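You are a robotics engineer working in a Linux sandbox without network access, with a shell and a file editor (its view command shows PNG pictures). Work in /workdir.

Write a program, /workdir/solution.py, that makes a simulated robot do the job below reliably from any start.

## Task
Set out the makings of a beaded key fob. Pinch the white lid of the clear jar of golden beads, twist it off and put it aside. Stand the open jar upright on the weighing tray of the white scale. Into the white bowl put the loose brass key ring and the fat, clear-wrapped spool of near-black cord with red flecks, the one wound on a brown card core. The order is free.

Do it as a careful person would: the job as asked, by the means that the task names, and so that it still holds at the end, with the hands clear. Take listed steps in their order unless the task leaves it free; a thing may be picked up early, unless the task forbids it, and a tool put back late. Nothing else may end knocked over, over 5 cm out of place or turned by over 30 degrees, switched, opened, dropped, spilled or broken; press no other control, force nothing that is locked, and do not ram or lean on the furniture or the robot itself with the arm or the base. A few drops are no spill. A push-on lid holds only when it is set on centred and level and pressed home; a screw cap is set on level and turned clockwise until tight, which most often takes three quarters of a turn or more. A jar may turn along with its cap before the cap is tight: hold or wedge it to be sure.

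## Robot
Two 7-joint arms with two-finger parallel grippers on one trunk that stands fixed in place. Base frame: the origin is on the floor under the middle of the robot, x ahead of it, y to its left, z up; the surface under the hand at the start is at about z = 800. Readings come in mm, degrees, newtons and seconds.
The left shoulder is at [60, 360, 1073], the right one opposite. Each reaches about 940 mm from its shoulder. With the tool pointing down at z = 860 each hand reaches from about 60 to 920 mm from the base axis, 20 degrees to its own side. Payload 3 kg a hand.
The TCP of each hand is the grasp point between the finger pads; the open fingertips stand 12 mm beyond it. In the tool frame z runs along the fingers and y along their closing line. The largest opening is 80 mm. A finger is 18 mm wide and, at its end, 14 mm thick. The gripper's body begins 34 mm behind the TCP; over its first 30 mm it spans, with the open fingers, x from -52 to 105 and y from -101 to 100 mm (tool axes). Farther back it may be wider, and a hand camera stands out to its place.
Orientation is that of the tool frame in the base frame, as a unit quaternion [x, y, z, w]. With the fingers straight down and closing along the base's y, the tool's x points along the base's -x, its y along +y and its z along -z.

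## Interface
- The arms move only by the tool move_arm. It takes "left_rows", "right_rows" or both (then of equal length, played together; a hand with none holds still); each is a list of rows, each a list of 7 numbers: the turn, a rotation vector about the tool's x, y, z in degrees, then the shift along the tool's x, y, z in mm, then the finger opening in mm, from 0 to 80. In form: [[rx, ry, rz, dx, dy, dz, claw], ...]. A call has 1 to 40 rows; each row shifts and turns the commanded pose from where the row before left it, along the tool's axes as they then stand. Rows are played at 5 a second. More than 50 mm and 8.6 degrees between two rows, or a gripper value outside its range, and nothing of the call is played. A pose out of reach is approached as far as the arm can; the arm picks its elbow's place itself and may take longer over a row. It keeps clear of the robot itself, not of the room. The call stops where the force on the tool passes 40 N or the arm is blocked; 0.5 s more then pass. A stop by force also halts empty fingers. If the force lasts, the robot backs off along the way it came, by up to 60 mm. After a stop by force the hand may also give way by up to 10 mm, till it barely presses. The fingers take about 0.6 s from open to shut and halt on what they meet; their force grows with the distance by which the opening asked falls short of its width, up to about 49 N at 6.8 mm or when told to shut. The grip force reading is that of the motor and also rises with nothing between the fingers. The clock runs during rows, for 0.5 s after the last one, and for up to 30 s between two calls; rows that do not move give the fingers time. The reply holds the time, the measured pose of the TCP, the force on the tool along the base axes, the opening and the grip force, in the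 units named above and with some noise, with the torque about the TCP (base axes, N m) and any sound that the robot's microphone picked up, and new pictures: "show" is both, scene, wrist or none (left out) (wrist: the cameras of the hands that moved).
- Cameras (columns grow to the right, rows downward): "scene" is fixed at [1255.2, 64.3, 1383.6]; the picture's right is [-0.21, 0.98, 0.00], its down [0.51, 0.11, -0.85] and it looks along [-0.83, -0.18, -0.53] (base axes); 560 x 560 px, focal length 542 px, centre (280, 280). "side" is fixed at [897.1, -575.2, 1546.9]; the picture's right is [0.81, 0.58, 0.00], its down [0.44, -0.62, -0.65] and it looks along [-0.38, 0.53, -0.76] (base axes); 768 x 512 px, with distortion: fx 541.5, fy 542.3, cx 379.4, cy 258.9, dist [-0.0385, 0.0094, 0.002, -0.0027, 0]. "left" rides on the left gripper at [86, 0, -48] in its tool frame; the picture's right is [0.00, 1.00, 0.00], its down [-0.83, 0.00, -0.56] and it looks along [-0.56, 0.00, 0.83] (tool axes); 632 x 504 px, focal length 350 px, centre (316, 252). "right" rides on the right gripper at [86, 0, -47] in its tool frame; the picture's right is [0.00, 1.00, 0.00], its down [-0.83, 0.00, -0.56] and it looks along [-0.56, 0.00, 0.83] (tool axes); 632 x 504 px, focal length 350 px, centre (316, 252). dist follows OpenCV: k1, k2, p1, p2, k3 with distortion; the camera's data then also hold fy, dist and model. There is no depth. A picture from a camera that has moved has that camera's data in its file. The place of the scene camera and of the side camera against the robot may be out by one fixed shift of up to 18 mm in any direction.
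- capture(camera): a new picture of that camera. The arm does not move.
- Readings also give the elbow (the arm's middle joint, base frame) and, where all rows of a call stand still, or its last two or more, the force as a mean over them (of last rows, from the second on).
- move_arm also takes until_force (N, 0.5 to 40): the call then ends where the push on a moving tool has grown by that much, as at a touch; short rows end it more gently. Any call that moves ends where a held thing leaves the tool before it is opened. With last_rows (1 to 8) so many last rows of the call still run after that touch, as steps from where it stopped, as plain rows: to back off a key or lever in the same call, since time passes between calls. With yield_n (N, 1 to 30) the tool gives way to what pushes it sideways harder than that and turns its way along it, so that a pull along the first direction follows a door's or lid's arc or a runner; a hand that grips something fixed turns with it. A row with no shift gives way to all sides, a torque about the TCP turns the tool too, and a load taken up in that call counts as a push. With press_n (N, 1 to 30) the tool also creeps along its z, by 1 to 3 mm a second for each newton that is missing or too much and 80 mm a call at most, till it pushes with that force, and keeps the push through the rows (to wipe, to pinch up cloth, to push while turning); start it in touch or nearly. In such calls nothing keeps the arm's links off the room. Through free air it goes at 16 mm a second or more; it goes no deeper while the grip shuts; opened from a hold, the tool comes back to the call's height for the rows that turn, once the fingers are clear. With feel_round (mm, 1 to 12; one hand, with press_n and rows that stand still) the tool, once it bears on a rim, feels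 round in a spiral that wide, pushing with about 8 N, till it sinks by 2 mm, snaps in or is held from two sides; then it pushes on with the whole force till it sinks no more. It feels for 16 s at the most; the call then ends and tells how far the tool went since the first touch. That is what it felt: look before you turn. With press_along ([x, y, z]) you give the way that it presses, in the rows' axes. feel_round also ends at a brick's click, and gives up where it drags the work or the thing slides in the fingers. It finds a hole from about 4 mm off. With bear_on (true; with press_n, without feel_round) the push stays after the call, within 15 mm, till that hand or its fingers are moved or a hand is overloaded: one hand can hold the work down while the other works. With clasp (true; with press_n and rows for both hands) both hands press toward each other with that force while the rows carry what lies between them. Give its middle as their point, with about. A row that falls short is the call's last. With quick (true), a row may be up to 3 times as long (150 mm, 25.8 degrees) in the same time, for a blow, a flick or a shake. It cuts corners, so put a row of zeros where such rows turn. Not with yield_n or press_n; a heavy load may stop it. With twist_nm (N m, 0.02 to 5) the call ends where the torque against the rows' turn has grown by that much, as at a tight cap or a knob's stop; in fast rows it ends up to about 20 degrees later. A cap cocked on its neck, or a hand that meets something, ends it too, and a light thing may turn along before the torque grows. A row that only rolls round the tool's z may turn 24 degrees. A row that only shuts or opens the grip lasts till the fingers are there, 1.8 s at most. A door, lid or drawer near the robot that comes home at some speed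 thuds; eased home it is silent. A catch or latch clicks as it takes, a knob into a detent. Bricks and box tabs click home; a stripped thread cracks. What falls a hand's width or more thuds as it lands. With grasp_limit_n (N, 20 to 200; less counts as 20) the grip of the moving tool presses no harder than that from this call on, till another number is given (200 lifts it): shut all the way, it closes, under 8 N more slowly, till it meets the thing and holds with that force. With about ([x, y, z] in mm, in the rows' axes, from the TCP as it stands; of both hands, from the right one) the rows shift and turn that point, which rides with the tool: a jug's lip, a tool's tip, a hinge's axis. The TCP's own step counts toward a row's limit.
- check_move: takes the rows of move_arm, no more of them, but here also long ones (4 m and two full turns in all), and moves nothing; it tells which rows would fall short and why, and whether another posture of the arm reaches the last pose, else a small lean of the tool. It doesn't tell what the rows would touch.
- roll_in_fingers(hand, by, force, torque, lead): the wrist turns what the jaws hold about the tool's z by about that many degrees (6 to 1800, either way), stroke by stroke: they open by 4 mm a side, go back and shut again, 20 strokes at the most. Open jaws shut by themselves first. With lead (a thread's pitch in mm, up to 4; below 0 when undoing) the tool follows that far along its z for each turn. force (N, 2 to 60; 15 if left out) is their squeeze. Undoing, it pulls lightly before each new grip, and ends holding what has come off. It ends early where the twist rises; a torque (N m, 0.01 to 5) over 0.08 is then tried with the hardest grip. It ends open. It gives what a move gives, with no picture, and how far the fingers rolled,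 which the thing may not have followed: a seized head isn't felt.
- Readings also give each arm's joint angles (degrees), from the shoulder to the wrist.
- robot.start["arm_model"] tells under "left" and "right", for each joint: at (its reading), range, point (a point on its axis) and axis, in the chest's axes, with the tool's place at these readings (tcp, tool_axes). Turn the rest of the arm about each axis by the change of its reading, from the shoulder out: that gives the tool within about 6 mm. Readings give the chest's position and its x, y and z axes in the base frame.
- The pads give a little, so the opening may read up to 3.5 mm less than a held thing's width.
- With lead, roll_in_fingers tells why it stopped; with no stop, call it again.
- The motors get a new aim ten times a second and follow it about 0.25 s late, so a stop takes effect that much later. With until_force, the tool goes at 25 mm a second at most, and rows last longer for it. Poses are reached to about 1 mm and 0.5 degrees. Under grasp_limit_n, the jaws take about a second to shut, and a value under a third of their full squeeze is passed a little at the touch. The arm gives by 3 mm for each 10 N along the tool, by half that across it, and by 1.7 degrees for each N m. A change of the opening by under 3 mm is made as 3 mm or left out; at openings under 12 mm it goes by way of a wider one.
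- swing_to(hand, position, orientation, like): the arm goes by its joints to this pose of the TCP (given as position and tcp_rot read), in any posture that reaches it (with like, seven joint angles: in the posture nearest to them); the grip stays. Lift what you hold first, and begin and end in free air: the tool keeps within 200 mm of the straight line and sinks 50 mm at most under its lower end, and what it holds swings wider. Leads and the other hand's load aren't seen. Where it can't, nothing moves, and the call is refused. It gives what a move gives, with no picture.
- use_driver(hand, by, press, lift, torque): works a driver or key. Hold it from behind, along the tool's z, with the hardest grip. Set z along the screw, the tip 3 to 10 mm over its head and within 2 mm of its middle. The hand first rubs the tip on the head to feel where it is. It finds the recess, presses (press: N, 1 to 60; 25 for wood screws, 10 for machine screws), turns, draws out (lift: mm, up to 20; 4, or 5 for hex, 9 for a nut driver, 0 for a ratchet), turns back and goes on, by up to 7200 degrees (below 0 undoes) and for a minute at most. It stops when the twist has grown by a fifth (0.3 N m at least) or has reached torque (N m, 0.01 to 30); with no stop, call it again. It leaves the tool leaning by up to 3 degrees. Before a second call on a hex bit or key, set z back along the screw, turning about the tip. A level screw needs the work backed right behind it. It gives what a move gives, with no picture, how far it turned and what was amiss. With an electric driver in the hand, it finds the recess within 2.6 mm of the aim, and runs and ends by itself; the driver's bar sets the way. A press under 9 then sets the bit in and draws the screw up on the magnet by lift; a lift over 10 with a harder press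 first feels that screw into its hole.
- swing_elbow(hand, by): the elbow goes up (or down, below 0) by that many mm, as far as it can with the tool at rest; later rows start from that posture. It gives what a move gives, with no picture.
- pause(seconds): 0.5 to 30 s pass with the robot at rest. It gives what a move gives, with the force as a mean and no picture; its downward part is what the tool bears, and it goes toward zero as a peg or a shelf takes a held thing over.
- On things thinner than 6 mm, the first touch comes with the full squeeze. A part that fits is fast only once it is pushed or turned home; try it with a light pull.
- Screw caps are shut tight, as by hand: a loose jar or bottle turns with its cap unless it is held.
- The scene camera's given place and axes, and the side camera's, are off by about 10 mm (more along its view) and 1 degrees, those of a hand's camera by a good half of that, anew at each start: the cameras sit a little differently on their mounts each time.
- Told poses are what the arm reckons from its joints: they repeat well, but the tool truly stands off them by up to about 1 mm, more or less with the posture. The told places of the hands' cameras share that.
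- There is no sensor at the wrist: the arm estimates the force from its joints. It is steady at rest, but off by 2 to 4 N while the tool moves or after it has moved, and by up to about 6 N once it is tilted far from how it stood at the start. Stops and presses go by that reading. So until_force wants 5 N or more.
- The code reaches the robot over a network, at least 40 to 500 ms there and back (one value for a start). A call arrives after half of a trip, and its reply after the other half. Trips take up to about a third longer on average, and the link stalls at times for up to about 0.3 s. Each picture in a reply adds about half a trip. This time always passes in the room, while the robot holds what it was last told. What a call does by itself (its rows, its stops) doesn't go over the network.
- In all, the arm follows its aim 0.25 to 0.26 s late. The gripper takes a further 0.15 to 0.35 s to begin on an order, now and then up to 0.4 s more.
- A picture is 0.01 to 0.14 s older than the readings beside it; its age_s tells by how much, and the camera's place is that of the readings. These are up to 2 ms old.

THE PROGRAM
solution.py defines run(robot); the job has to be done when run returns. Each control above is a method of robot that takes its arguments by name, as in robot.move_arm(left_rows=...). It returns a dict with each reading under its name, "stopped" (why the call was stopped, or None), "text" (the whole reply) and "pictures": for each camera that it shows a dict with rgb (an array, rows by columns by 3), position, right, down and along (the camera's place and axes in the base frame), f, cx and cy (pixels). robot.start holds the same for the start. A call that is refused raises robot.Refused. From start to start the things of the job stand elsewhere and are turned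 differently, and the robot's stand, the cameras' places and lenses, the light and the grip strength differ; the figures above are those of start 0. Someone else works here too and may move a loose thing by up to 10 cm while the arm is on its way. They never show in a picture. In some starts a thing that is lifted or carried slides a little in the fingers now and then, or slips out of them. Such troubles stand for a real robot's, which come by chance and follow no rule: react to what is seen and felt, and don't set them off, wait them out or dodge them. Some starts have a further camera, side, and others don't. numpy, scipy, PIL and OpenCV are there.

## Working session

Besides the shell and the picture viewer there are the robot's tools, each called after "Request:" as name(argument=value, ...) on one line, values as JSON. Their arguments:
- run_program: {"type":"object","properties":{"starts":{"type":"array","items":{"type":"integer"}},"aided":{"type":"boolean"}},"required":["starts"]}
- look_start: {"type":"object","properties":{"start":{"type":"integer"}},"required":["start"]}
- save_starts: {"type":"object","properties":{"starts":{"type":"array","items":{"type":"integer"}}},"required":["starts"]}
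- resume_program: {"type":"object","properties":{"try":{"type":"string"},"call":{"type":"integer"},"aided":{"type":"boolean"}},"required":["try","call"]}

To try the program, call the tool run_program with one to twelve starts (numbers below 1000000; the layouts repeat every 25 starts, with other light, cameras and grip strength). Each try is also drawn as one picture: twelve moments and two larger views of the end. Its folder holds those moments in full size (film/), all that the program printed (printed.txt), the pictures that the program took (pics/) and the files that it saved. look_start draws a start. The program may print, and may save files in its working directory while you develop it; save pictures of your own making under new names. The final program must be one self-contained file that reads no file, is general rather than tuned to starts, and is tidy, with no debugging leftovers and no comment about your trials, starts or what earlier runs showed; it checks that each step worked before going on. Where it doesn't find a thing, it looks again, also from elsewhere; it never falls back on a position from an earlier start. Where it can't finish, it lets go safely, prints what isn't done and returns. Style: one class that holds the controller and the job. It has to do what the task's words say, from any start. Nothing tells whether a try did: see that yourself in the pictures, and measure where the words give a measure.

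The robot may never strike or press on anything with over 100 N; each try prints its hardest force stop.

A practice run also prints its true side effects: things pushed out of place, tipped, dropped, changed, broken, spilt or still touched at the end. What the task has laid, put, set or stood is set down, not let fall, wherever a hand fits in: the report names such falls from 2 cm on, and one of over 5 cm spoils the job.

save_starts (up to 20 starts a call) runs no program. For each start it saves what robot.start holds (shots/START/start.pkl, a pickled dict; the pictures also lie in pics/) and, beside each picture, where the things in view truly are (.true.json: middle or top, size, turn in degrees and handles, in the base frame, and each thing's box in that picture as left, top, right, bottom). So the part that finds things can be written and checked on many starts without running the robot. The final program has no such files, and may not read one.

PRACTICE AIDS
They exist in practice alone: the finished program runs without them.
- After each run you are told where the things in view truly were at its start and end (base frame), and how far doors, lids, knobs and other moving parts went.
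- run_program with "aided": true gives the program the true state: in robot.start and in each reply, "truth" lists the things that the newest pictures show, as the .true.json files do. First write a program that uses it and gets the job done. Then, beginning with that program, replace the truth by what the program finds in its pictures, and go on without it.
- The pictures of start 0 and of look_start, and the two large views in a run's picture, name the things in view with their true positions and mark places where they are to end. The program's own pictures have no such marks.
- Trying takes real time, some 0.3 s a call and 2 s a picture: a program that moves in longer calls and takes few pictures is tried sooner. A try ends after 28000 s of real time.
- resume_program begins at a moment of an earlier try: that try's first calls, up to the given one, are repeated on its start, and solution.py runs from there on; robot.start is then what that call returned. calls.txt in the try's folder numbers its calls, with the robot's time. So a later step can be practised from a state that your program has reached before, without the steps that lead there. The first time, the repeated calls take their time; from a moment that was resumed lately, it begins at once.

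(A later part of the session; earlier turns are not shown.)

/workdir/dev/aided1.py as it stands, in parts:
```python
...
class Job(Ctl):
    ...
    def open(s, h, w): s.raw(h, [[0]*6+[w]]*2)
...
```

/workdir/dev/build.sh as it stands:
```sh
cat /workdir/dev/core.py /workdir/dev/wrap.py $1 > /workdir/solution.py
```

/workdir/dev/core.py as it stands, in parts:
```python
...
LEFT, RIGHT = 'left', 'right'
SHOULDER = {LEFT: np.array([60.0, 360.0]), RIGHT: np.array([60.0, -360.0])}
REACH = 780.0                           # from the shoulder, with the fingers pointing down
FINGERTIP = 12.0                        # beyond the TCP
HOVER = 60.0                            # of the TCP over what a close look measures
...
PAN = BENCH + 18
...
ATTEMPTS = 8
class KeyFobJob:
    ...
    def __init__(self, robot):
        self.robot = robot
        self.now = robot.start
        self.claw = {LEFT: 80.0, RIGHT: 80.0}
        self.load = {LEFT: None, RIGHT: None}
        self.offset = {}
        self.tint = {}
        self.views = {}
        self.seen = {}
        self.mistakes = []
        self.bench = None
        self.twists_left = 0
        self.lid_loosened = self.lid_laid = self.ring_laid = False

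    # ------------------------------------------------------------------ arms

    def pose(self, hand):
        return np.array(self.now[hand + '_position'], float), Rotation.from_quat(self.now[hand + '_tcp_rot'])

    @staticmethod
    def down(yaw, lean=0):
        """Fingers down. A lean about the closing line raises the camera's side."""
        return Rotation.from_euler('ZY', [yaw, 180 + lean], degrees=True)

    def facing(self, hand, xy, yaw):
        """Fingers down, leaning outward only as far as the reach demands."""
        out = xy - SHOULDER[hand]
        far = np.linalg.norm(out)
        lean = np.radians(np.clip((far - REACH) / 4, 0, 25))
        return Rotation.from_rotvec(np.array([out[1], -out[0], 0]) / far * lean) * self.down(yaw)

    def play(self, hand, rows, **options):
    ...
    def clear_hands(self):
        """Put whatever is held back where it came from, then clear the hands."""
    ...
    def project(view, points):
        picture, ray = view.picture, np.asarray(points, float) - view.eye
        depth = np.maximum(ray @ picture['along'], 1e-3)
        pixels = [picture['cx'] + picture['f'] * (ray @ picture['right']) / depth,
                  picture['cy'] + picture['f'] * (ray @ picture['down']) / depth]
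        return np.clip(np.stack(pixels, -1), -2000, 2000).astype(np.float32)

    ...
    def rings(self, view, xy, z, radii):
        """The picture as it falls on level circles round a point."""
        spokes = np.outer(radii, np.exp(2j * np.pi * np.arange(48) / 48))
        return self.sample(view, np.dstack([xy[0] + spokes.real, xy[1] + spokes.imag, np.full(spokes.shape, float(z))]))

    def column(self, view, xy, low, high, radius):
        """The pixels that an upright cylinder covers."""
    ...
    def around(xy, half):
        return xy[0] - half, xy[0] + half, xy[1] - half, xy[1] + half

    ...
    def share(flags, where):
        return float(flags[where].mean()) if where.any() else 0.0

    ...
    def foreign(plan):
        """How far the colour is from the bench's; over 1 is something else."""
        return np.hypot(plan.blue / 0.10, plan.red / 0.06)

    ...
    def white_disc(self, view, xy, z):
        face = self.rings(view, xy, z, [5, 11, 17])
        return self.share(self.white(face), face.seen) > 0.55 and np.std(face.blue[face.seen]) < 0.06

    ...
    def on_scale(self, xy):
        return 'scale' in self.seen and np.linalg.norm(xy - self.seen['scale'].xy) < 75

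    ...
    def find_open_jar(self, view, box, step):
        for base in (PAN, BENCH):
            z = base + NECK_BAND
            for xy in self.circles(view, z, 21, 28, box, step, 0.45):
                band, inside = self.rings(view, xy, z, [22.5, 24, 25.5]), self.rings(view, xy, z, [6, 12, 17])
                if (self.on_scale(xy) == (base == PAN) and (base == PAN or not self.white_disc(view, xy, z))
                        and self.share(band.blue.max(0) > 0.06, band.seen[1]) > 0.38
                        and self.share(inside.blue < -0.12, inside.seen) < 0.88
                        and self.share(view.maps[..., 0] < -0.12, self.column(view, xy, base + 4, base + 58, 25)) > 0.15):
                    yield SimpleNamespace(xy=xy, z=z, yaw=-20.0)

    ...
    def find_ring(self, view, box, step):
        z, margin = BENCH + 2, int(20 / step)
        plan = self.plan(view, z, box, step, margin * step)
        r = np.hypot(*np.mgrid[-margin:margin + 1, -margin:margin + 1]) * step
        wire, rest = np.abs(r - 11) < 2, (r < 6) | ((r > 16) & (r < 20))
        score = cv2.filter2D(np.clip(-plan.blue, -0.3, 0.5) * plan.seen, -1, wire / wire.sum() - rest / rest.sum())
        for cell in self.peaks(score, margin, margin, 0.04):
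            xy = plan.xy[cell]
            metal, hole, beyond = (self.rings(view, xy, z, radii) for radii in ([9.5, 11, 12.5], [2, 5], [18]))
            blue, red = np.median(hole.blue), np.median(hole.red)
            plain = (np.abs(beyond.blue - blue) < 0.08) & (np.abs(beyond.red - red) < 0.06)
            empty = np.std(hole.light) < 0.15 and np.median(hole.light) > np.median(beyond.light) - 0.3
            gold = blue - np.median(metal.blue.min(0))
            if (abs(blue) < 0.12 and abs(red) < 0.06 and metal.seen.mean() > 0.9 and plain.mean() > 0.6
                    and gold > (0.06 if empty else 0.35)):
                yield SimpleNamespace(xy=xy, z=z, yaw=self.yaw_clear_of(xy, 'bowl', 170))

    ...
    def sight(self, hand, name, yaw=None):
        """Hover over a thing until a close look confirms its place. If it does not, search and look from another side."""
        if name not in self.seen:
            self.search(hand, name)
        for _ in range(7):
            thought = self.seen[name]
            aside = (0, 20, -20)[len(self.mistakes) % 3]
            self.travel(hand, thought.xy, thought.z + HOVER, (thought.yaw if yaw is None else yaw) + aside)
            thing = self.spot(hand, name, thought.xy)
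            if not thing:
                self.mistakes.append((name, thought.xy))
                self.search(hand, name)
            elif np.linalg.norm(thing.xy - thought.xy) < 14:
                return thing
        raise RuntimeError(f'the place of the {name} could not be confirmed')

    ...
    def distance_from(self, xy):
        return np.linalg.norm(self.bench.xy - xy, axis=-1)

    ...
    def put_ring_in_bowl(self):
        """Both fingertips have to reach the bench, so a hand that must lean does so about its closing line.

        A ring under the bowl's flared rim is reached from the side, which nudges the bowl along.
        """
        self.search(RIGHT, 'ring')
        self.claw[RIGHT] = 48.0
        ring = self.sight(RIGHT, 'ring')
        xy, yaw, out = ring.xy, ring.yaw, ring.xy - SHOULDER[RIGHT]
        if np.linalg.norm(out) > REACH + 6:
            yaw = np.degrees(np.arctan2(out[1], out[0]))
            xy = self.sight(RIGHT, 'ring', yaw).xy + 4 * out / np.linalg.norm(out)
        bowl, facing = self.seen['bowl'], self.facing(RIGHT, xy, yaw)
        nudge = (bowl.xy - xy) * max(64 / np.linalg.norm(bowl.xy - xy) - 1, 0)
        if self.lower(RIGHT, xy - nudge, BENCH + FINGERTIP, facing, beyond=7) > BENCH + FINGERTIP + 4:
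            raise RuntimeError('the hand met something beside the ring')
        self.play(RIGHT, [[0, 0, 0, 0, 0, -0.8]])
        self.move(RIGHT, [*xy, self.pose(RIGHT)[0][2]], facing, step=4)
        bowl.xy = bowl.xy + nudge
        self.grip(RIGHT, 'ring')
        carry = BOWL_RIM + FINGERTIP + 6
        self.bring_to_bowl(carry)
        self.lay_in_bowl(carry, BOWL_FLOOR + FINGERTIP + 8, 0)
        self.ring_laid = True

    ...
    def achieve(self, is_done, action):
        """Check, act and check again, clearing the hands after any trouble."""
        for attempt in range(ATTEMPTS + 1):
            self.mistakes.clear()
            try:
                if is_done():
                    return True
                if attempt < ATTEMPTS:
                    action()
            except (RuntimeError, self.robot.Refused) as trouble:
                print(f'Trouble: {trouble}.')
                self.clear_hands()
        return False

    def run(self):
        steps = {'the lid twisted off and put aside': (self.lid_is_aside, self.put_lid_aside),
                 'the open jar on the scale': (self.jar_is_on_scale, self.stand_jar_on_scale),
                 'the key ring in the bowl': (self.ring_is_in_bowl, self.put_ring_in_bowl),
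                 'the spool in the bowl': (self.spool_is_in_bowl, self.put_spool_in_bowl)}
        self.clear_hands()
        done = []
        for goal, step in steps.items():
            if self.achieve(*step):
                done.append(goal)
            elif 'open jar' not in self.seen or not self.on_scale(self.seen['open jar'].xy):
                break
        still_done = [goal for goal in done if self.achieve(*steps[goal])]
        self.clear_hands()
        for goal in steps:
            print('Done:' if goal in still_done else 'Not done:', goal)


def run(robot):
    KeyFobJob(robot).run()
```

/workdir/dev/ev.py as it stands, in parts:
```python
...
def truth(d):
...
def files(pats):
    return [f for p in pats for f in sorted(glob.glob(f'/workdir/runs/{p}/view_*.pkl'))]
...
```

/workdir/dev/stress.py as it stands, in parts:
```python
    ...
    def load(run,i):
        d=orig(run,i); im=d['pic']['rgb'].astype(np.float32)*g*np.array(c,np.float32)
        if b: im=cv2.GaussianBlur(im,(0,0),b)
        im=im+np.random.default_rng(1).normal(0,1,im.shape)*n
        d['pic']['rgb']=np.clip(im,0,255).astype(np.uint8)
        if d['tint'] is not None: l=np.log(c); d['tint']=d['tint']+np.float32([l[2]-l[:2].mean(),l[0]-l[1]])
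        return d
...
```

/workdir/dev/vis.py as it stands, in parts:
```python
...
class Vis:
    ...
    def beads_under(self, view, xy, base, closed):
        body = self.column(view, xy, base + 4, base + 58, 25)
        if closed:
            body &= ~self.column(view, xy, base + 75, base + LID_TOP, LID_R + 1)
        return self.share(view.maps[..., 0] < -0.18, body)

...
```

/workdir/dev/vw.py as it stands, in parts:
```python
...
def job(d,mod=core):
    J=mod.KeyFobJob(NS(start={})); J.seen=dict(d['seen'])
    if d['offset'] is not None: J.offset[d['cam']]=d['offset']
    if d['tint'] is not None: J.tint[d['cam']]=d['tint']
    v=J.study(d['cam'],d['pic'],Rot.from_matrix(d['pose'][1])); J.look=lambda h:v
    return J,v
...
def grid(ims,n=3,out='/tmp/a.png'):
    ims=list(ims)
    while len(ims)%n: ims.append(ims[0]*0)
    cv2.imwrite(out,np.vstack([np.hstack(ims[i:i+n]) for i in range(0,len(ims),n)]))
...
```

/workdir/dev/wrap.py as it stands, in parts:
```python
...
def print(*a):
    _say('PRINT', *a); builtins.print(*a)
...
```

Request:
run_program(starts=[124], aided=true)

```text
start 124: the program ran to its end; ended at 107 s after 61 calls; force stops 0; side effects: none; picture: runs/033_start124/film.png
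truly, at the start (base frame, mm): bead jar middle [604.0, -269.0, 846.0], turned 140.0 degrees; wrapped red and teal spool middle [711.0, -281.0, 818.0], turned -90.0 degrees; bead bowl top [672.0, 48.0, 807.0], turned 167.0 degrees; brass key ring middle [663.0, -31.0, 802.0], turned 98.0 degrees; bench scale pan top [678.0, 240.0, 818.0], turned -90.0 degrees; bead jar lid middle [604.0, -269.0, 889.0], turned 140.0 degrees; bench scale tare button middle [574.0, 185.0, 819.0], slid to -0.0 (shut 0.0, open 2.0); bead bowl middle [672.0, 48.0, 823.0], turned 167.0 degrees; bench scale middle [660.0, 240.0, 809.0], turned -90.0 degrees; iceland blue cord spool middle [903.0, -2.0, 922.0], turned -90.0 degrees; wrapped lilac spool middle [827.0, 142.0, 814.0], turned 174.0 degrees; sea blue cord spool middle [932.0, -3.0, 956.0], turned -90.0 degrees; wrapped coral spool middle [838.0, 186.0, 814.0], turned 72.0 degrees; prussian blue cord spool middle [903.0, -32.0, 922.0], turned -90.0 degrees; wave blue cord spool middle [932.0, -32.0, 956.0], turned -90.0 degrees
truly, at the end (base frame, mm): bead jar middle [604.0, -269.0, 846.0], turned 140.0 degrees; wrapped red and teal spool middle [711.0, -281.0, 818.0], turned -90.0 degrees; bead bowl top [667.0, 34.0, 807.0], turned 156.0 degrees; brass key ring middle [670.0, 31.0, 809.0], turned 14.0 degrees; bench scale pan top [678.0, 240.0, 818.0], turned -90.0 degrees; bead bowl middle [667.0, 34.0, 823.0], turned 156.0 degrees; bench scale tare button middle [574.0, 185.0, 819.0], slid to -0.0 (shut 0.0, open 2.0); wrapped dusky rose spool middle [849.0, 8.0, 815.0], turned -17.0 degrees; wrapped lilac spool middle [827.0, 142.0, 814.0], turned 174.0 degrees; bench scale middle [660.0, 240.0, 809.0], turned -90.0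 degrees; iceland blue cord spool middle [903.0, -2.0, 922.0], turned -90.0 degrees; wrapped coral spool middle [838.0, 186.0, 814.0], turned 72.0 degrees; prussian blue cord spool middle [903.0, -32.0, 922.0], turned -90.0 degrees; clear pack of orange cord middle [887.0, 114.0, 815.0], turned -90.0 degrees; wrapped plum spool middle [896.0, -4.0, 815.0], turned -111.0 degrees; whale-fall blue cord spool middle [903.0, -61.0, 922.0], turned -90.0 degrees
truly, parts that move: bench scale tare button slides from 0 (shut) to 2 (open) mm: -0 at the start, -0 to -0 on the way, -0 at the end
Trouble: the right hand does not reach [868. 118. 862.].
True
```

```bash
cd /workdir; tail -n +30 runs/033_start124/log.txt | grep -v "look r\|search.travel" | cut -c1-150 | head -50
```

```text
#21 33.1 r run._main.fingers 2 [675.1, 45.7, 906.2] [0, 0, 0] F [1.1, 2.0, 1.3] o 0.0 29.6 
#22 36.2 r run._main.move 11 [672.2, 47.0, 850.8] [0, 0, 84] F [0.3, -0.5, -0.4] o 0.0 29.6 
#23 40.9 r run._main.move 19 [663.8, -28.3, 850.7] [0, 0, 84] F [-0.1, 1.2, 1.2] o 0.0 29.3 
#24 43.2 r run._main.move 8 [664.8, -18.8, 929.6] [0, 0, 84] F [-0.6, 0.7, 0.1] o 0.0 29.7 
      spot ['right', 'bowl'] -> {'xy': [670.29, 8.26], 'z': 846.0, 'yaw': 0.0} 
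#27 50.9 r sight.travel.move 9 [671.5, 7.0, 906.7] [0, 0, 0] F [0.1, -0.7, 0.6] o 79.7 0.0 
      spot ['right', 'bowl'] -> {'xy': [669.2, 9.4], 'z': 846.0, 'yaw': 0.0} 
      bowl_contents [] -> (False, False) 
      spot ['right', 'ring'] -> {'xy': [868.0, 118.0], 'z': 802.0, 'yaw': 0.0} 
#31 57.8 r sight.travel.move 14 [822.2, 70.4, 951.5] [11, -18, -2] F [1.2, -0.7, -2.4] o 47.7 0.1 
#32 58.7 r sight.travel.move 3 [822.0, 71.4, 950.7] [11, -18, -2] F [1.1, -1.2, -2.2] o 47.7 0.0 
#33 59.7 r sight.travel.move 3 [821.8, 72.3, 948.1] [11, -18, -2] F [1.1, -2.3, -1.3] o 47.7 0.1 
PRINT Trouble: the right hand does not reach [868. 118. 862.].
#34 61.6 l clear_hands.release.fingers 2 [440.5, 460.3, 1130.2] [0, 0, 0] F [0.7, -1.5, -0.9] o 79.9 0.1 
#35 63.1 r clear_hands.release.fingers 2 [821.8, 72.2, 948.2] [11, -18, -2] F [1.0, -1.5, -2.2] o 67.8 0.1 
#36 64.1 r clear_hands.rise.move 1 [821.8, 71.3, 959.2] [11, -18, -2] F [1.3, -1.3, -1.6] o 67.8 0.0 
#37 68.4 r park.travel.move 16 [437.2, -477.3, 1130.2] [0, 0, 0] F [-0.6, -0.4, 0.9] o 79.7 0.0 
#38 69.4 r park.travel.move 1 [440.5, -480.7, 1131.2] [0, 0, 0] F [0.6, -0.8, -0.3] o 79.7 0.0 
#39 73.1 r sight.travel.move 14 [668.0, 9.7, 903.6] [0, 0, 0] F [0.3, -1.6, 0.8] o 79.7 0.0 
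      spot ['right', 'bowl'] -> {'xy': [668.34, 9.46], 'z': 846.0, 'yaw': 0.0} 
      bowl_contents [] -> (False, False) 
      spot ['right', 'ring'] -> None 
      spot ['right', 'ring'] -> None 
      spot ['right', 'ring'] -> {'xy': [666.0, -32.0], 'z': 802.0, 'yaw': 86.77} 
#47 83.4 r sight.travel.move 13 [666.1, -31.5, 861.7] [0, 0, 87] F [0.3, -0.9, -0.9] o 47.7 0.0 
      spot ['right', 'ring'] -> {'xy': [664.0, -32.0], 'z': 802.0, 'yaw': 84.03} 
#49 84.8 r put_ring_in_bowl.lower.move 1 [662.6, -54.6, 861.2] [0, 0, 84] F [0.2, 0.7, 0.1] o 47.7 0.1 
#50 88.9 r achieve.put_ring_in_bowl.lower 22 [661.5, -54.5, 813.1] [0, 0, 84] F [-0.2, -1.0, 1.6] o 47.7 0.0 stopped in row 17 (right hand): the force
#51 89.8 r _main.achieve.put_ring_in_bowl 1 [661.5, -54.5, 814.0] [0, 0, 84] F [-0.2, -0.5, 1.5] o 47.7 0.0 
#52 91.8 r achieve.put_ring_in_bowl.move 6 [663.3, -31.8, 813.8] [0, 0, 84] F [-0.6, -0.7, -1.2] o 47.7 0.1 
#53 93.8 r put_ring_in_bowl.grip.fingers 2 [663.9, -32.2, 813.7] [0, 0, 84] F [-0.1, -0.6, -0.6] o 24.1 38.3 
#54 95.1 r bring_to_bowl.rise.move 3 [663.6, -32.4, 864.3] [0, 0, 84] F [-0.1, 0.0, -0.5] o 24.1 38.1 
#55 99.1 r put_ring_in_bowl.lay_in_bowl.move 15 [671.0, 32.5, 864.0] [0, 0, 0] F [0.0, 0.2, 0.6] o 24.1 38.1 
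      spot ['right', 'bowl'] -> {'xy': [664.68, 34.66], 'z': 846.0, 'yaw': 0.0} 
#57 102.2 r put_ring_in_bowl.lay_in_bowl.lower 9 [670.8, 30.8, 827.3] [0, 0, 0] F [-1.6, -0.3, -0.2] o 24.1 38.4 
#58 103.7 r lay_in_bowl.release.fingers 2 [670.9, 31.0, 827.6] [0, 0, 0] F [-1.2, 0.1, 0.4] o 33.0 0.0 
#59 104.9 r lay_in_bowl.rise.move 2 [670.8, 30.3, 905.2] [0, 0, 0] F [0.3, -2.0, -1.1] o 33.0 0.0 
#60 106.3 r sight.travel.move 1 [664.8, 35.0, 906.1] [0, 0, 0] F [-0.1, -1.5, -0.2] o 79.9 0.0 
      spot ['right', 'bowl'] -> {'xy': [667.71, 32.89], 'z': 846.0, 'yaw': 0.0} 
      bowl_contents [] -> (True, False) 
PRINT True
```

```bash
cd /workdir/dev; export OMP_NUM_THREADS=1 OPENBLAS_NUM_THREADS=1; cat > t5.py <<'E'
from ev import *
def one(f):
    d=load(f.split('/')[-2],f[-7:-4]); out=[]
    if d['pose'][0][2]<1100 or d['cam']!='right' or not d['truth']: return out
    T=truth(d); J,v=job(d); J.seen.pop('spool',None)
    for n in('ring','spool'):
        for k,t in enumerate(getattr(J,'find_'+n)(v,core.AREA,2.0)):
            r=J.rings(v,t.xy,802,[30,40] if n=='ring' else [60,70])
            out.append((n,d['name'],k,n in T and np.linalg.norm(t.xy-T[n])<30,round(J.share(J.foreign(r)<1.2,r.seen),2),t.xy.round().tolist(),round(float(getattr(t,'merit',0)),2)))
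    return out
if __name__=='__main__':
    cv2.setNumThreads(1)
    R=sum(Pool(2).map(one,files(['020_*','028_*','029_*','032_*','033_*'])),[])
    for n in('ring','spool'):
        t=sorted([r for r in R if r[0]==n and r[3]],key=lambda r:r[4]); f=sorted([r for r in R if r[0]==n and not r[3]],key=lambda r:-r[4])
        print(n,'true',len(t)); [print('   ',r) for r in t[:5]]
        print(n,'false',len(f)); [print('   ',r) for r in f[:12]]
E
python3 t5.py
```

```text
ring true 185
    ('ring', '029_start117 #042', 0, np.True_, 0.6, [604.0, -70.0], 0.0)
    ('ring', '032_start122 #042', 0, np.True_, 0.6, [612.0, -84.0], 0.0)
    ('ring', '028_start106 #069', 0, np.True_, 0.69, [604.0, 4.0], 0.0)
    ('ring', '033_start124 #046', 0, np.True_, 0.69, [666.0, -32.0], 0.0)
    ('ring', '029_start111 #042', 0, np.True_, 0.71, [736.0, -32.0], 0.0)
ring false 27
    ('ring', '028_start103 #121', 0, False, 0.64, [808.0, 50.0], 0.0)
    ('ring', '028_start98 #021', 1, np.False_, 0.62, [858.0, 118.0], 0.0)
    ('ring', '032_start124 #006', 1, np.False_, 0.62, [868.0, 118.0], 0.0)
    ('ring', '033_start124 #026', 0, np.False_, 0.62, [868.0, 118.0], 0.0)
    ('ring', '033_start124 #030', 0, np.False_, 0.62, [868.0, 118.0], 0.0)
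    ('ring', '028_start104 #041', 1, np.False_, 0.58, [818.0, 60.0], 0.0)
    ('ring', '028_start104 #064', 1, np.False_, 0.58, [818.0, 62.0], 0.0)
    ('ring', '028_start96 #065', 1, np.False_, 0.58, [874.0, 126.0], 0.0)
    ('ring', '032_start123 #126', 0, False, 0.58, [856.0, 124.0], 0.0)
    ('ring', '029_start113 #065', 1, np.False_, 0.57, [810.0, 70.0], 0.0)
    ('ring', '020_start95 #080', 0, False, 0.56, [806.0, 118.0], 0.0)
    ('ring', '028_start103 #089', 1, np.False_, 0.56, [810.0, 50.0], 0.0)
spool true 257
    ('spool', '028_start102 #029', 0, np.True_, 0.64, [770.0, -341.0], 1.79)
    ('spool', '028_start102 #044', 0, np.True_, 0.64, [770.0, -341.0], 1.79)
    ('spool', '028_start102 #075', 0, np.True_, 0.64, [770.0, -341.0], 1.78)
    ('spool', '028_start102 #090', 0, np.True_, 0.64, [770.0, -341.0], 1.79)
    ('spool', '028_start102 #060', 0, np.True_, 0.65, [770.0, -341.0], 1.79)
spool false 0
```

```bash
cd /workdir/dev; export OMP_NUM_THREADS=1 OPENBLAS_NUM_THREADS=1; cat > t5.py <<'E'
from ev import *
def one(f):
    d=load(f.split('/')[-2],f[-7:-4]); out=[]
    if d['pose'][0][2]<1100 or d['cam']!='right' or not d['truth']: return out
    T=truth(d); J,v=job(d)
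    for k,t in enumerate(J.find_ring(v,core.AREA,2.0)):
        metal, hole, beyond = (J.rings(v, t.xy, 802, radii) for radii in ([9.5, 11, 12.5], [2, 5], [18]))
        blue, red = np.median(hole.blue), np.median(hole.red)
        plain = (np.abs(beyond.blue - blue) < 0.08) & (np.abs(beyond.red - red) < 0.06)
        g=blue-metal.blue.min(0)
        out.append((bool('ring' in T and np.linalg.norm(t.xy-T['ring'])<30),d['name'],t.xy,np.median(g),np.percentile(g,20),np.median(metal.red.max(0))-red,plain.mean(),np.std(hole.light),np.median(metal.light.min(0))-np.median(hole.light),np.std(beyond.light)))
    return out
if __name__=='__main__':
    cv2.setNumThreads(1); np.set_printoptions(precision=2,suppress=True)
    R=sum(Pool(2).map(one,files(['020_*','028_*','029_*','032_*','033_*'])),[])
    for k,n in enumerate(['gold50','gold20','red','plain','stdhole','dark','stdbeyond']):
        print(n,[np.percentile([r[3+k] for r in R if r[0]==t],[0,5,50,95,100]) for t in(True,False)])
    print([r[2].tolist() for r in R if not r[0]])
    ims=[]
    for r in [r for r in R if not r[0]][::5][:5]+[r for r in R if r[0]][::40][:5]:
        d=load(*r[1].split(' #')); J,v=job(d); u,w=J.project(v,[*r[2],802]).astype(int)
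        im=cv2.copyMakeBorder(d['pic']['rgb'][...,::-1],40,40,40,40,0)[w:w+80,u:u+80]; ims.append(cv2.resize(im,None,fx=3,fy=3))
    grid(ims,5)
E
python3 t5.py
```

```text
gold50 [array([0.08, 0.18, 0.34, 0.5 , 0.54]), array([0.06, 0.06, 0.07, 0.09, 0.09])]
gold20 [array([-0.1 ,  0.1 ,  0.26,  0.39,  0.42]), array([0.  , 0.04, 0.06, 0.07, 0.08])]
red [array([0.03, 0.07, 0.1 , 0.14, 0.16]), array([-0.01, -0.01,  0.01,  0.03,  0.04])]
plain [array([0.62, 0.83, 1.  , 1.  , 1.  ]), array([0.6 , 0.61, 0.69, 0.75, 0.77])]
stdhole [array([0.01, 0.02, 0.03, 0.05, 0.1 ]), array([0.09, 0.1 , 0.13, 0.15, 0.15])]
dark [array([-0.69, -0.61, -0.41, -0.27, -0.03]), array([-0.13, -0.07,  0.01,  0.06,  0.08])]
stdbeyond [array([0.01, 0.02, 0.04, 0.12, 0.29]), array([0.12, 0.13, 0.16, 0.2 , 0.32])]
[[808.0, 124.0], [806.0, 118.0], [810.0, 50.0], [808.0, 50.0], [818.0, 60.0], [818.0, 62.0], [874.0, 126.0], [810.0, 128.0], [810.0, 128.0], [812.0, 128.0], [812.0, 128.0], [812.0, 128.0], [810.0, 128.0], [858.0, 118.0], [868.0, 126.0], [810.0, 66.0], [810.0, 70.0], [808.0, 70.0], [824.0, 114.0], [818.0, 122.0], [810.0, 128.0], [816.0, 128.0], [856.0, 124.0], [868.0, 118.0], [864.0, 118.0], [868.0, 118.0], [868.0, 118.0]]
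```

View /tmp/a.png

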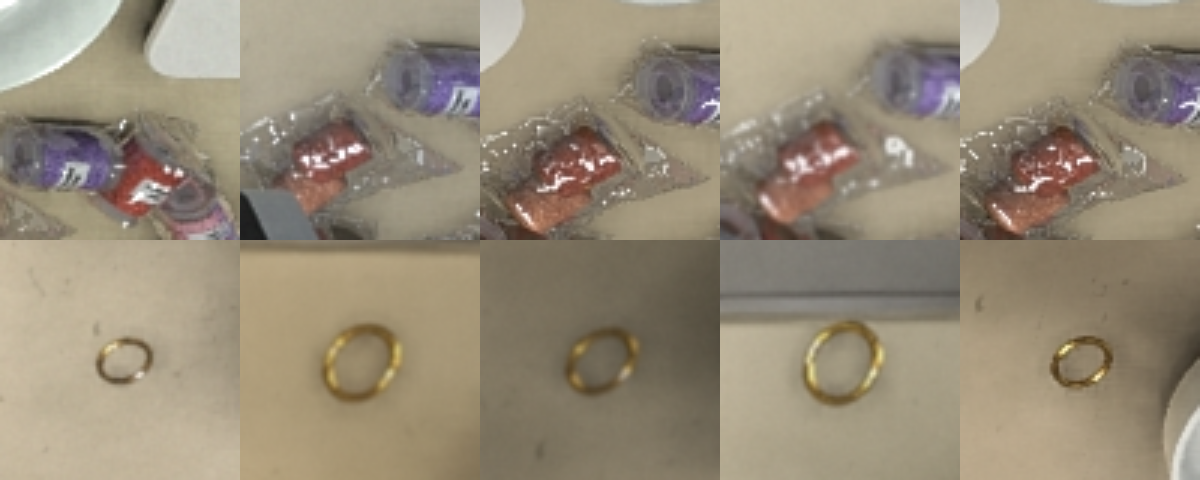

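```bash
cd /workdir/dev; export OMP_NUM_THREADS=1 OPENBLAS_NUM_THREADS=1; cat > t5.py <<'E'
from ev import *
def one(f):
    d=load(f.split('/')[-2],f[-7:-4]); out=[]
    if d['cam']!='right' or not d['truth']: return out
    T=truth(d); p=d['pose'][0]; far=p[2]>1100
    if not far and not('ring' in T and np.linalg.norm(p[:2]-T['ring'])<30 and p[2]<870): return out
    J,v=job(d)
    for k,t in enumerate(J.find_ring(v,core.AREA,2.0) if far else J.find_ring(v,J.around(p,30),1.0)):
        metal, hole, beyond = (J.rings(v, t.xy, 802, radii) for radii in ([9.5, 11, 12.5], [2, 5], [18]))
        blue, red = np.median(hole.blue), np.median(hole.red)
        g=np.median(blue-metal.blue.min(0))
        out.append((bool('ring' in T and np.linalg.norm(t.xy-T['ring'])<30),d['name'],far,round(float(g),3),round(float(np.std(hole.light)),3),round(float(np.median(metal.red.max(0))-red),3)))
    return out
if __name__=='__main__':
    cv2.setNumThreads(1); np.set_printoptions(precision=2,suppress=True)
    R=sum(Pool(2).map(one,files(['016_*','017_*','020_*','028_*','029_*','032_*','033_*'])),[])
    k=lambda r:r[3]-r[4]
    print(*sorted([r for r in R if r[0]],key=k)[:10],sep='\n'); print(*sorted([r for r in R if not r[0]],key=k)[-6:],sep='\n')
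    print(*sorted([r for r in R if r[0]],key=lambda r:-r[4])[:4],sep='\n')
E
python3 t5.py
```

```text
(True, '016_start61 #042', np.True_, 0.102, 0.093, 0.037)
(True, '029_start117 #042', np.True_, 0.078, 0.069, 0.031)
(True, '016_start60 #207', np.True_, 0.09, 0.029, 0.04)
(True, '016_start60 #065', np.True_, 0.118, 0.04, 0.046)
(True, '016_start60 #231', np.True_, 0.105, 0.022, 0.05)
(True, '016_start60 #235', np.True_, 0.098, 0.015, 0.041)
(True, '016_start60 #221', np.True_, 0.1, 0.015, 0.041)
(True, '020_start85 #006', np.True_, 0.112, 0.023, 0.051)
(True, '020_start85 #065', np.True_, 0.122, 0.028, 0.053)
(True, '016_start60 #203', np.True_, 0.116, 0.014, 0.043)
(False, '029_start97 #021', np.True_, 0.077, 0.115, -0.006)
(False, '028_start97 #018', np.True_, 0.073, 0.105, -0.004)
(False, '028_start97 #073', np.True_, 0.071, 0.102, -0.002)
(False, '016_start72 #006', np.True_, 0.068, 0.095, 0.001)
(False, '033_start124 #026', np.True_, 0.089, 0.112, 0.011)
(False, '028_start99 #081', np.True_, 0.082, 0.088, 0.014)
(True, '020_start91 #083', np.False_, 0.935, 0.232, 0.206)
(True, '016_start60 #119', np.False_, 0.557, 0.191, 0.131)
(True, '016_start60 #227', np.False_, 0.76, 0.177, 0.179)
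(True, '016_start60 #093', np.False_, 0.583, 0.173, 0.135)
```

```bash
cd /workdir/dev; export OMP_NUM_THREADS=1 OPENBLAS_NUM_THREADS=1; N=ring python3 ev.py '016_*' '017_*' '020_*' '028_*' '029_*' '032_*' '033_*'; python3 - <<'E'
s=open('core.py').read()
def rep(a,b):
    global s
    assert s.count(a)==1,(s.count(a),a)
    s=s.replace(a,b)
rep('''            empty = np.std(hole.light) < 0.15 and np.median(hole.light) > np.median(beyond.light) - 0.3
''','''            doubt = np.std(hole.light) + max(np.median(beyond.light) - np.median(hole.light), 0)
''')
rep('''            if (abs(blue) < 0.12 and abs(red) < 0.06 and metal.seen.mean() > 0.9 and plain.mean() > 0.6
                    and gold > (0.06 if empty else 0.35)):
''','''            if abs(blue) < 0.12 and abs(red) < 0.06 and metal.seen.mean() > 0.9 and plain.mean() > 0.6 and gold > 0.05 + doubt:
''')
open('core.py','w').write(s)
E
N=ring python3 ev.py '016_*' '017_*' '020_*' '028_*' '029_*' '032_*' '033_*'
```

```text
('ring', 'far') {'hit': 309, 'miss': 5, 'false': 12, 'none': 163} err50/max [ 4.5 21.1]
     miss 020/84#042 029/109#043 032/127#042 033/124#042 033/124#044
     false 016/71#080[858,118] 017/62#102[864,52] 017/83#083[858,110] 020/95#080[806,118] 028/103#121[808,50] 028/99#081[868,126] 029/113#102[808,70] 029/117#085[818,122] 032/123#126[856,124] 032/124#089[864,118]
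('ring', 'near') {'hit': 98, 'miss': 0, 'false': 0, 'none': 0} err50/max [1.2 5.7]
('ring', 'far') {'hit': 284, 'miss': 30, 'false': 0, 'none': 175} err50/max [ 4.5 21.1]
     miss 016/60#006 016/60#063 016/60#065 016/60#069 016/60#163 016/60#203 016/60#207 016/60#217 016/60#221 016/60#223
('ring', 'near') {'hit': 98, 'miss': 0, 'false': 0, 'none': 0} err50/max [1.2 5.7]
```

```bash
cd /workdir/dev; export OMP_NUM_THREADS=1 OPENBLAS_NUM_THREADS=1; python3 - <<'E'
s=open('core.py').read()
def rep(a,b):
    global s
    assert s.count(a)==1,(s.count(a),a)
    s=s.replace(a,b)
rep("doubt = np.std(hole.light) + max(np.median(beyond.light) - np.median(hole.light), 0)","doubt = max(np.std(hole.light), np.median(beyond.light) - np.median(hole.light), 0.04)")
rep("gold > 0.05 + doubt","gold > 0.02 + doubt")
open('core.py','w').write(s)
E
N=ring python3 ev.py '016_*' '017_*' '020_*' '028_*' '029_*' '032_*' '033_*'; python3 vw.py 016_start60:6 020_start85:6 029_start109:43
```

```text
('ring', 'far') {'hit': 306, 'miss': 9, 'false': 0, 'none': 174} err50/max [ 4.5 21.1]
     miss 016/61#042 020/84#042 029/109#043 032/127#042 033/124#026 033/124#030 033/124#042 033/124#044 033/124#046
('ring', 'near') {'hit': 98, 'miss': 0, 'false': 0, 'none': 0} err50/max [1.2 5.7]
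```

View /tmp/a.png

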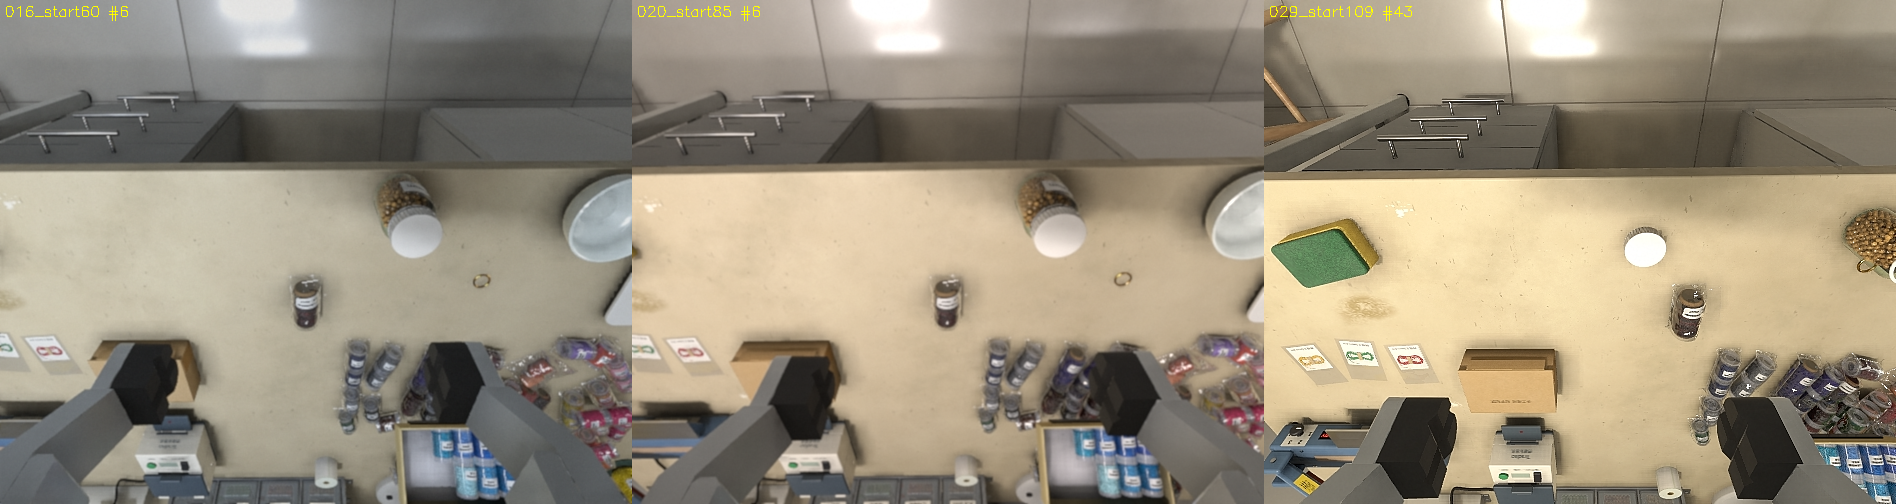

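```bash
cd /workdir/dev; export OMP_NUM_THREADS=1 OPENBLAS_NUM_THREADS=1; python3 - <<'E'
s=open('core.py').read()
def rep(a,b):
    global s
    assert s.count(a)==1,(s.count(a),a)
    s=s.replace(a,b)
rep("np.median(beyond.light) - np.median(hole.light), 0.04)","np.median(beyond.light) - np.median(hole.light) - 0.2, 0.04)")
open('core.py','w').write(s)
E
N=ring python3 ev.py '016_*' '017_*' '020_*' '028_*' '029_*' '032_*' '033_*'; N="open jar,closed jar,lid,spool,bowl,scale" python3 ev.py '029_*' '032_*'
```

```text
('ring', 'far') {'hit': 309, 'miss': 6, 'false': 0, 'none': 174} err50/max [ 4.5 21.1]
     miss 016/61#042 020/84#042 029/109#043 032/127#042 033/124#042 033/124#044
('ring', 'near') {'hit': 98, 'miss': 0, 'false': 0, 'none': 0} err50/max [1.2 5.7]
('bowl', 'far') {'hit': 89, 'miss': 0, 'false': 0, 'none': 46} err50/max [ 4.9 11.7]
('bowl', 'load') {'hit': 48, 'miss': 0, 'false': 0, 'none': 0} err50/max [3.6 8.9]
('bowl', 'near') {'hit': 119, 'miss': 0, 'false': 0, 'none': 0} err50/max [2.2 9.7]
('closed jar', 'far') {'hit': 27, 'miss': 0, 'false': 0, 'none': 108} err50/max [3.1 9. ]
('closed jar', 'near') {'hit': 99, 'miss': 0, 'false': 0, 'none': 0} err50/max [1.2 3.7]
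('lid', 'far') {'hit': 106, 'miss': 0, 'false': 0, 'none': 29} err50/max [2.6 7.1]
('open jar', 'far') {'hit': 80, 'miss': 3, 'false': 0, 'none': 131} err50/max [ 9.8 31.7]
     miss 032/127#042 032/127#069 032/128#078
('open jar', 'load') {'hit': 24, 'miss': 0, 'false': 0, 'none': 0} err50/max [1.6 2.6]
('open jar', 'near') {'hit': 79, 'miss': 0, 'false': 0, 'none': 0} err50/max [1.7 3.7]
('scale', 'far') {'hit': 79, 'miss': 0, 'false': 0, 'none': 0} err50/max [4.3 8.8]
('spool', 'far') {'hit': 110, 'miss': 1, 'false': 0, 'none': 24} err50/max [11.5 28.2]
     miss 032/119#123
('spool', 'near') {'hit': 29, 'miss': 0, 'false': 0, 'none': 0} err50/max [13.  15.7]
```

```bash
cd /workdir/dev; python3 - <<'E'
s=open('core.py').read()
def rep(a,b):
    global s
    assert s.count(a)==1,(s.count(a),a)
    s=s.replace(a,b)
a=s.index("    def run(self):"); b=s.index("def run(robot):")
s=s[:a]+'''    def jar_was_opened(self):
        return 'open jar' in self.seen

    def jar_is_out_of_the_way(self):
        return self.jar_was_opened() and self.on_scale(self.seen['open jar'].xy)

    def run(self):
        """Each step has a condition for beginning, a check and an action. All are checked once more at the end."""
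        steps = {
            'the lid twisted off and put aside': (lambda: True, self.lid_is_aside, self.put_lid_aside),
            'the open jar on the scale': (self.jar_was_opened, self.jar_is_on_scale, self.stand_jar_on_scale),
            'the key ring in the bowl': (self.jar_is_out_of_the_way, self.ring_is_in_bowl, self.put_ring_in_bowl),
            'the spool in the bowl': (self.jar_is_out_of_the_way, self.spool_is_in_bowl, self.put_spool_in_bowl)}
        self.clear_hands()
        done = [goal for goal, (can_begin, *step) in steps.items() if can_begin() and self.achieve(*step)]
        still_done = [goal for goal in done if self.achieve(*steps[goal][1:])]
        self.clear_hands()
        for goal in steps:
            print('Done:' if goal in still_done else 'Not done:', goal)


'''+s[b:]
open('core.py','w').write(s)
E
awk 'length>120{print FILENAME":"FNR": "$0}' core.py; python3 -m pyflakes core.py 2>&1 | head; python3 - <<'E'
import ast,re
s=open('/workdir/dev/core.py').read(); t=ast.parse(s)
names=[n.name for n in ast.walk(t) if isinstance(n,ast.FunctionDef)]+[x.id for n in t.body if isinstance(n,ast.Assign) for tg in n.targets for x in ast.walk(tg) if isinstance(x,ast.Name)]
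print([n for n in names if len(re.findall(r'\b'+n+r'\b',s))<2])
E
```

```text
core.py:310:             fit = sum(cv2.filter2D(np.float32(part(edges)), -1, np.float32(part(kernel))) for part in (np.real, np.imag))
core.py:326:         return float(np.clip(np.degrees(np.arctan2(way[1], way[0])), -100, 135)) if np.linalg.norm(way) < within else 0.0
core.py:339:         """The lid, a white band at the end of a golden bar, and the heading from it to the base. It is seen best side-on."""
core.py:367:                         and self.share(view.maps[..., 0] < -0.12, self.column(view, xy, base + 4, base + 58, 25)) > 0.15):
core.py:389:             if abs(blue) < 0.12 and abs(red) < 0.06 and metal.seen.mean() > 0.9 and plain.mean() > 0.6 and gold > 0.02 + doubt:
core.py:435:             merit = score[i, j] + 0.7 * clear[cut][surroundings].mean() + min(cord_share, 0.3) + 2 * min(core_share, 0.08)
core.py:481:         """Hover over a thing until a close look confirms its place. If it does not, search and look from another side."""
core.py:500:         places, axes = zip(*[(self.sight(hand, name, yaw).xy, self.pose(hand)[1].as_matrix()[:2, :2]) for yaw in (40, -40)])
core.py:523:         cost = cost - np.minimum(self.bench.room, 80) + 5 * np.maximum(self.distance_from(SHOULDER[RIGHT]) - REACH + 40, 0)
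core.py:560:         by_jar = [xy for xy in np.linspace(position[:2], place, 40) if np.linalg.norm(xy - self.seen['open jar'].xy) < 95]
core.py:584:         """Take a fallen jar by its lid and swing it upright. If the wrist cannot, lay it the other way round for now."""
python3.13: No module named pyflakes
['__init__', 'find_closed_jar', 'find_fallen_jar', 'find_lid', 'find_open_jar', 'find_bowl', 'find_ring', 'find_spool', 'find_scale']
```

```bash
cd /workdir/dev; export OMP_NUM_THREADS=1 OPENBLAS_NUM_THREADS=1; python3 - <<'E'
s=open('core.py').read()
def rep(a,b):
    global s
    assert s.count(a)==1,(s.count(a),a)
    s=s.replace(a,b)
rep('''            fit = sum(cv2.filter2D(np.float32(part(edges)), -1, np.float32(part(kernel))) for part in (np.real, np.imag))
            score = np.maximum(score, fit)
''','''            fits = [cv2.filter2D(np.float32(part(edges)), -1, np.float32(part(kernel))) for part in (np.real, np.imag)]
            score = np.maximum(score, sum(fits))
''')
rep('''        return float(np.clip(np.degrees(np.arctan2(way[1], way[0])), -100, 135)) if np.linalg.norm(way) < within else 0.0
''','''        return float(np.clip(self.bearing(way), *YAW_RANGE)) if np.linalg.norm(way) < within else 0.0
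''')
rep("            yaw = np.degrees(np.arctan2(out[1], out[0]))\n","            yaw = self.bearing(out)\n")
rep('''    def facing(self, hand''','''    @staticmethod
    def bearing(way):
        return np.degrees(np.arctan2(way[1], way[0]))

    def facing(self, hand''')
rep('''FINGERTIP = 12.0 ''','''YAW_RANGE = (-100.0, 135.0)             # of the right hand, with the fingers pointing down
FINGERTIP = 12.0 ''')
rep('''"""The lid, a white band at the end of a golden bar, and the heading from it to the base. It is seen best side-on."""''','''"""The lid as a white band at the end of a golden bar, best seen side-on, and the heading of the jar's base."""''')
rep('''                if (self.on_scale(xy) == (base == PAN) and (base == PAN or not self.white_disc(view, xy, z))
''','''                body = self.column(view, xy, base + 4, base + 58, 25)
                if (self.on_scale(xy) == (base == PAN) and (base == PAN or not self.white_disc(view, xy, z))
''')
rep('''-0.12, self.column(view, xy, base + 4, base + 58, 25)) > 0.15):''','''-0.12, body) > 0.15):''')
rep('''            if abs(blue) < 0.12 and abs(red) < 0.06 and metal.seen.mean() > 0.9 and plain.mean() > 0.6 and gold > 0.02 + doubt:
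''','''            on_bench = abs(blue) < 0.12 and abs(red) < 0.06 and plain.mean() > 0.6
            if on_bench and metal.seen.mean() > 0.9 and gold > 0.02 + doubt:
''')
rep('''            merit = score[i, j] + 0.7 * clear[cut][surroundings].mean() + min''','''            room = clear[cut][surroundings].mean()
            merit = score[i, j] + 0.7 * room + min''')
rep('''"""Hover over a thing until a close look confirms its place. If it does not, search and look from another side."""''','''"""Hover over a thing until a close look confirms its place. After a setback, look from another side."""''')
rep("[len(self.mistakes) % 3]","[(self.troubles + len(self.mistakes)) % 3]")
rep('''        places, axes = zip(*[(self.sight(hand, name, yaw).xy, self.pose(hand)[1].as_matrix()[:2, :2]) for yaw in (40, -40)])
''','''        places, axes = [], []
        for yaw in (40, -40):
            places.append(self.sight(hand, name, yaw).xy)
            axes.append(self.pose(hand)[1].as_matrix()[:2, :2])
''')
rep('''        cost = cost - np.minimum(self.bench.room, 80) + 5 * np.maximum(self.distance_from(SHOULDER[RIGHT]) - REACH + 40, 0)
        cost = np.where(self.bench.room > 40, cost, np.inf)
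''','''        stretch = np.maximum(self.distance_from(SHOULDER[RIGHT]) - REACH + 40, 0)
        cost = np.where(self.bench.room > 40, cost + 5 * stretch - np.minimum(self.bench.room, 80), np.inf)
''')
rep('''        by_jar = [xy for xy in np.linspace(position[:2], place, 40) if np.linalg.norm(xy - self.seen['open jar'].xy) < 95]
''','''        way = np.linspace(position[:2], place, 40)
        by_jar = [xy for xy in way if np.linalg.norm(xy - self.seen['open jar'].xy) < 95]
''')
rep('''"""Take a fallen jar by its lid and swing it upright. If the wrist cannot, lay it the other way round for now."""''','''"""Take a fallen jar by its lid and swing it upright. Where the wrist cannot, only turn it round."""''')
rep('''        self.mistakes = []
''','''        self.mistakes = []
        self.troubles = 0
''')
rep('''        for attempt in range(ATTEMPTS + 1):
''','''        self.troubles = 0
        for attempt in range(ATTEMPTS + 1):
''')
rep('''                print(f'Trouble: {trouble}.')
''','''                print(f'Trouble: {trouble}.')
                self.troubles += 1
''')
rep('''        self.offset = {}
        self.tint = {}
        self.views = {}
        self.seen = {}
        self.mistakes = []
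        self.troubles = 0
        self.bench = None
        self.twists_left = 0
''','''        self.offset = {}                # of each camera on its mount
        self.tint = {}                  # the bench's colour in each camera
        self.views = {}                 # pictures taken since the last move
        self.seen = {}                  # the latest sighting of each thing
        self.mistakes = []              # sightings that a close look did not bear out
        self.troubles = 0
        self.bench = None
        self.twists_left = 0            # before the lid is loosened anew
''')
open('core.py','w').write(s)
E
awk 'length>120{print FILENAME":"FNR": "$0}' core.py; python3 ev.py '032_start12[0-3]' | head -20; sh build.sh
```

```text
('bowl', 'far') {'hit': 15, 'miss': 0, 'false': 0, 'none': 7} err50/max [ 9.5 10.7]
('bowl', 'load') {'hit': 8, 'miss': 0, 'false': 0, 'none': 0} err50/max [2.4 8.9]
('bowl', 'near') {'hit': 22, 'miss': 0, 'false': 0, 'none': 0} err50/max [2.  6.1]
('closed jar', 'far') {'hit': 4, 'miss': 0, 'false': 0, 'none': 18} err50/max 
('closed jar', 'near') {'hit': 17, 'miss': 0, 'false': 0, 'none': 0} err50/max [1.2 2.9]
('lid', 'far') {'hit': 18, 'miss': 0, 'false': 0, 'none': 4} err50/max [4.2 6.4]
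('open jar', 'far') {'hit': 12, 'miss': 0, 'false': 0, 'none': 24} err50/max [14.3 31.7]
('open jar', 'load') {'hit': 4, 'miss': 0, 'false': 0, 'none': 0} err50/max [1.8 2.6]
('open jar', 'near') {'hit': 14, 'miss': 0, 'false': 0, 'none': 0} err50/max [1.3 2.4]
('ring', 'far') {'hit': 12, 'miss': 0, 'false': 0, 'none': 10} err50/max [ 5.4 10.2]
('ring', 'near') {'hit': 5, 'miss': 0, 'false': 0, 'none': 0} err50/max [1.4 1.8]
('scale', 'far') {'hit': 14, 'miss': 0, 'false': 0, 'none': 0} err50/max [4.5 4.5]
('spool', 'far') {'hit': 18, 'miss': 0, 'false': 0, 'none': 4} err50/max [11.4 24.2]
('spool', 'near') {'hit': 5, 'miss': 0, 'false': 0, 'none': 0} err50/max [13.  15.4]
```

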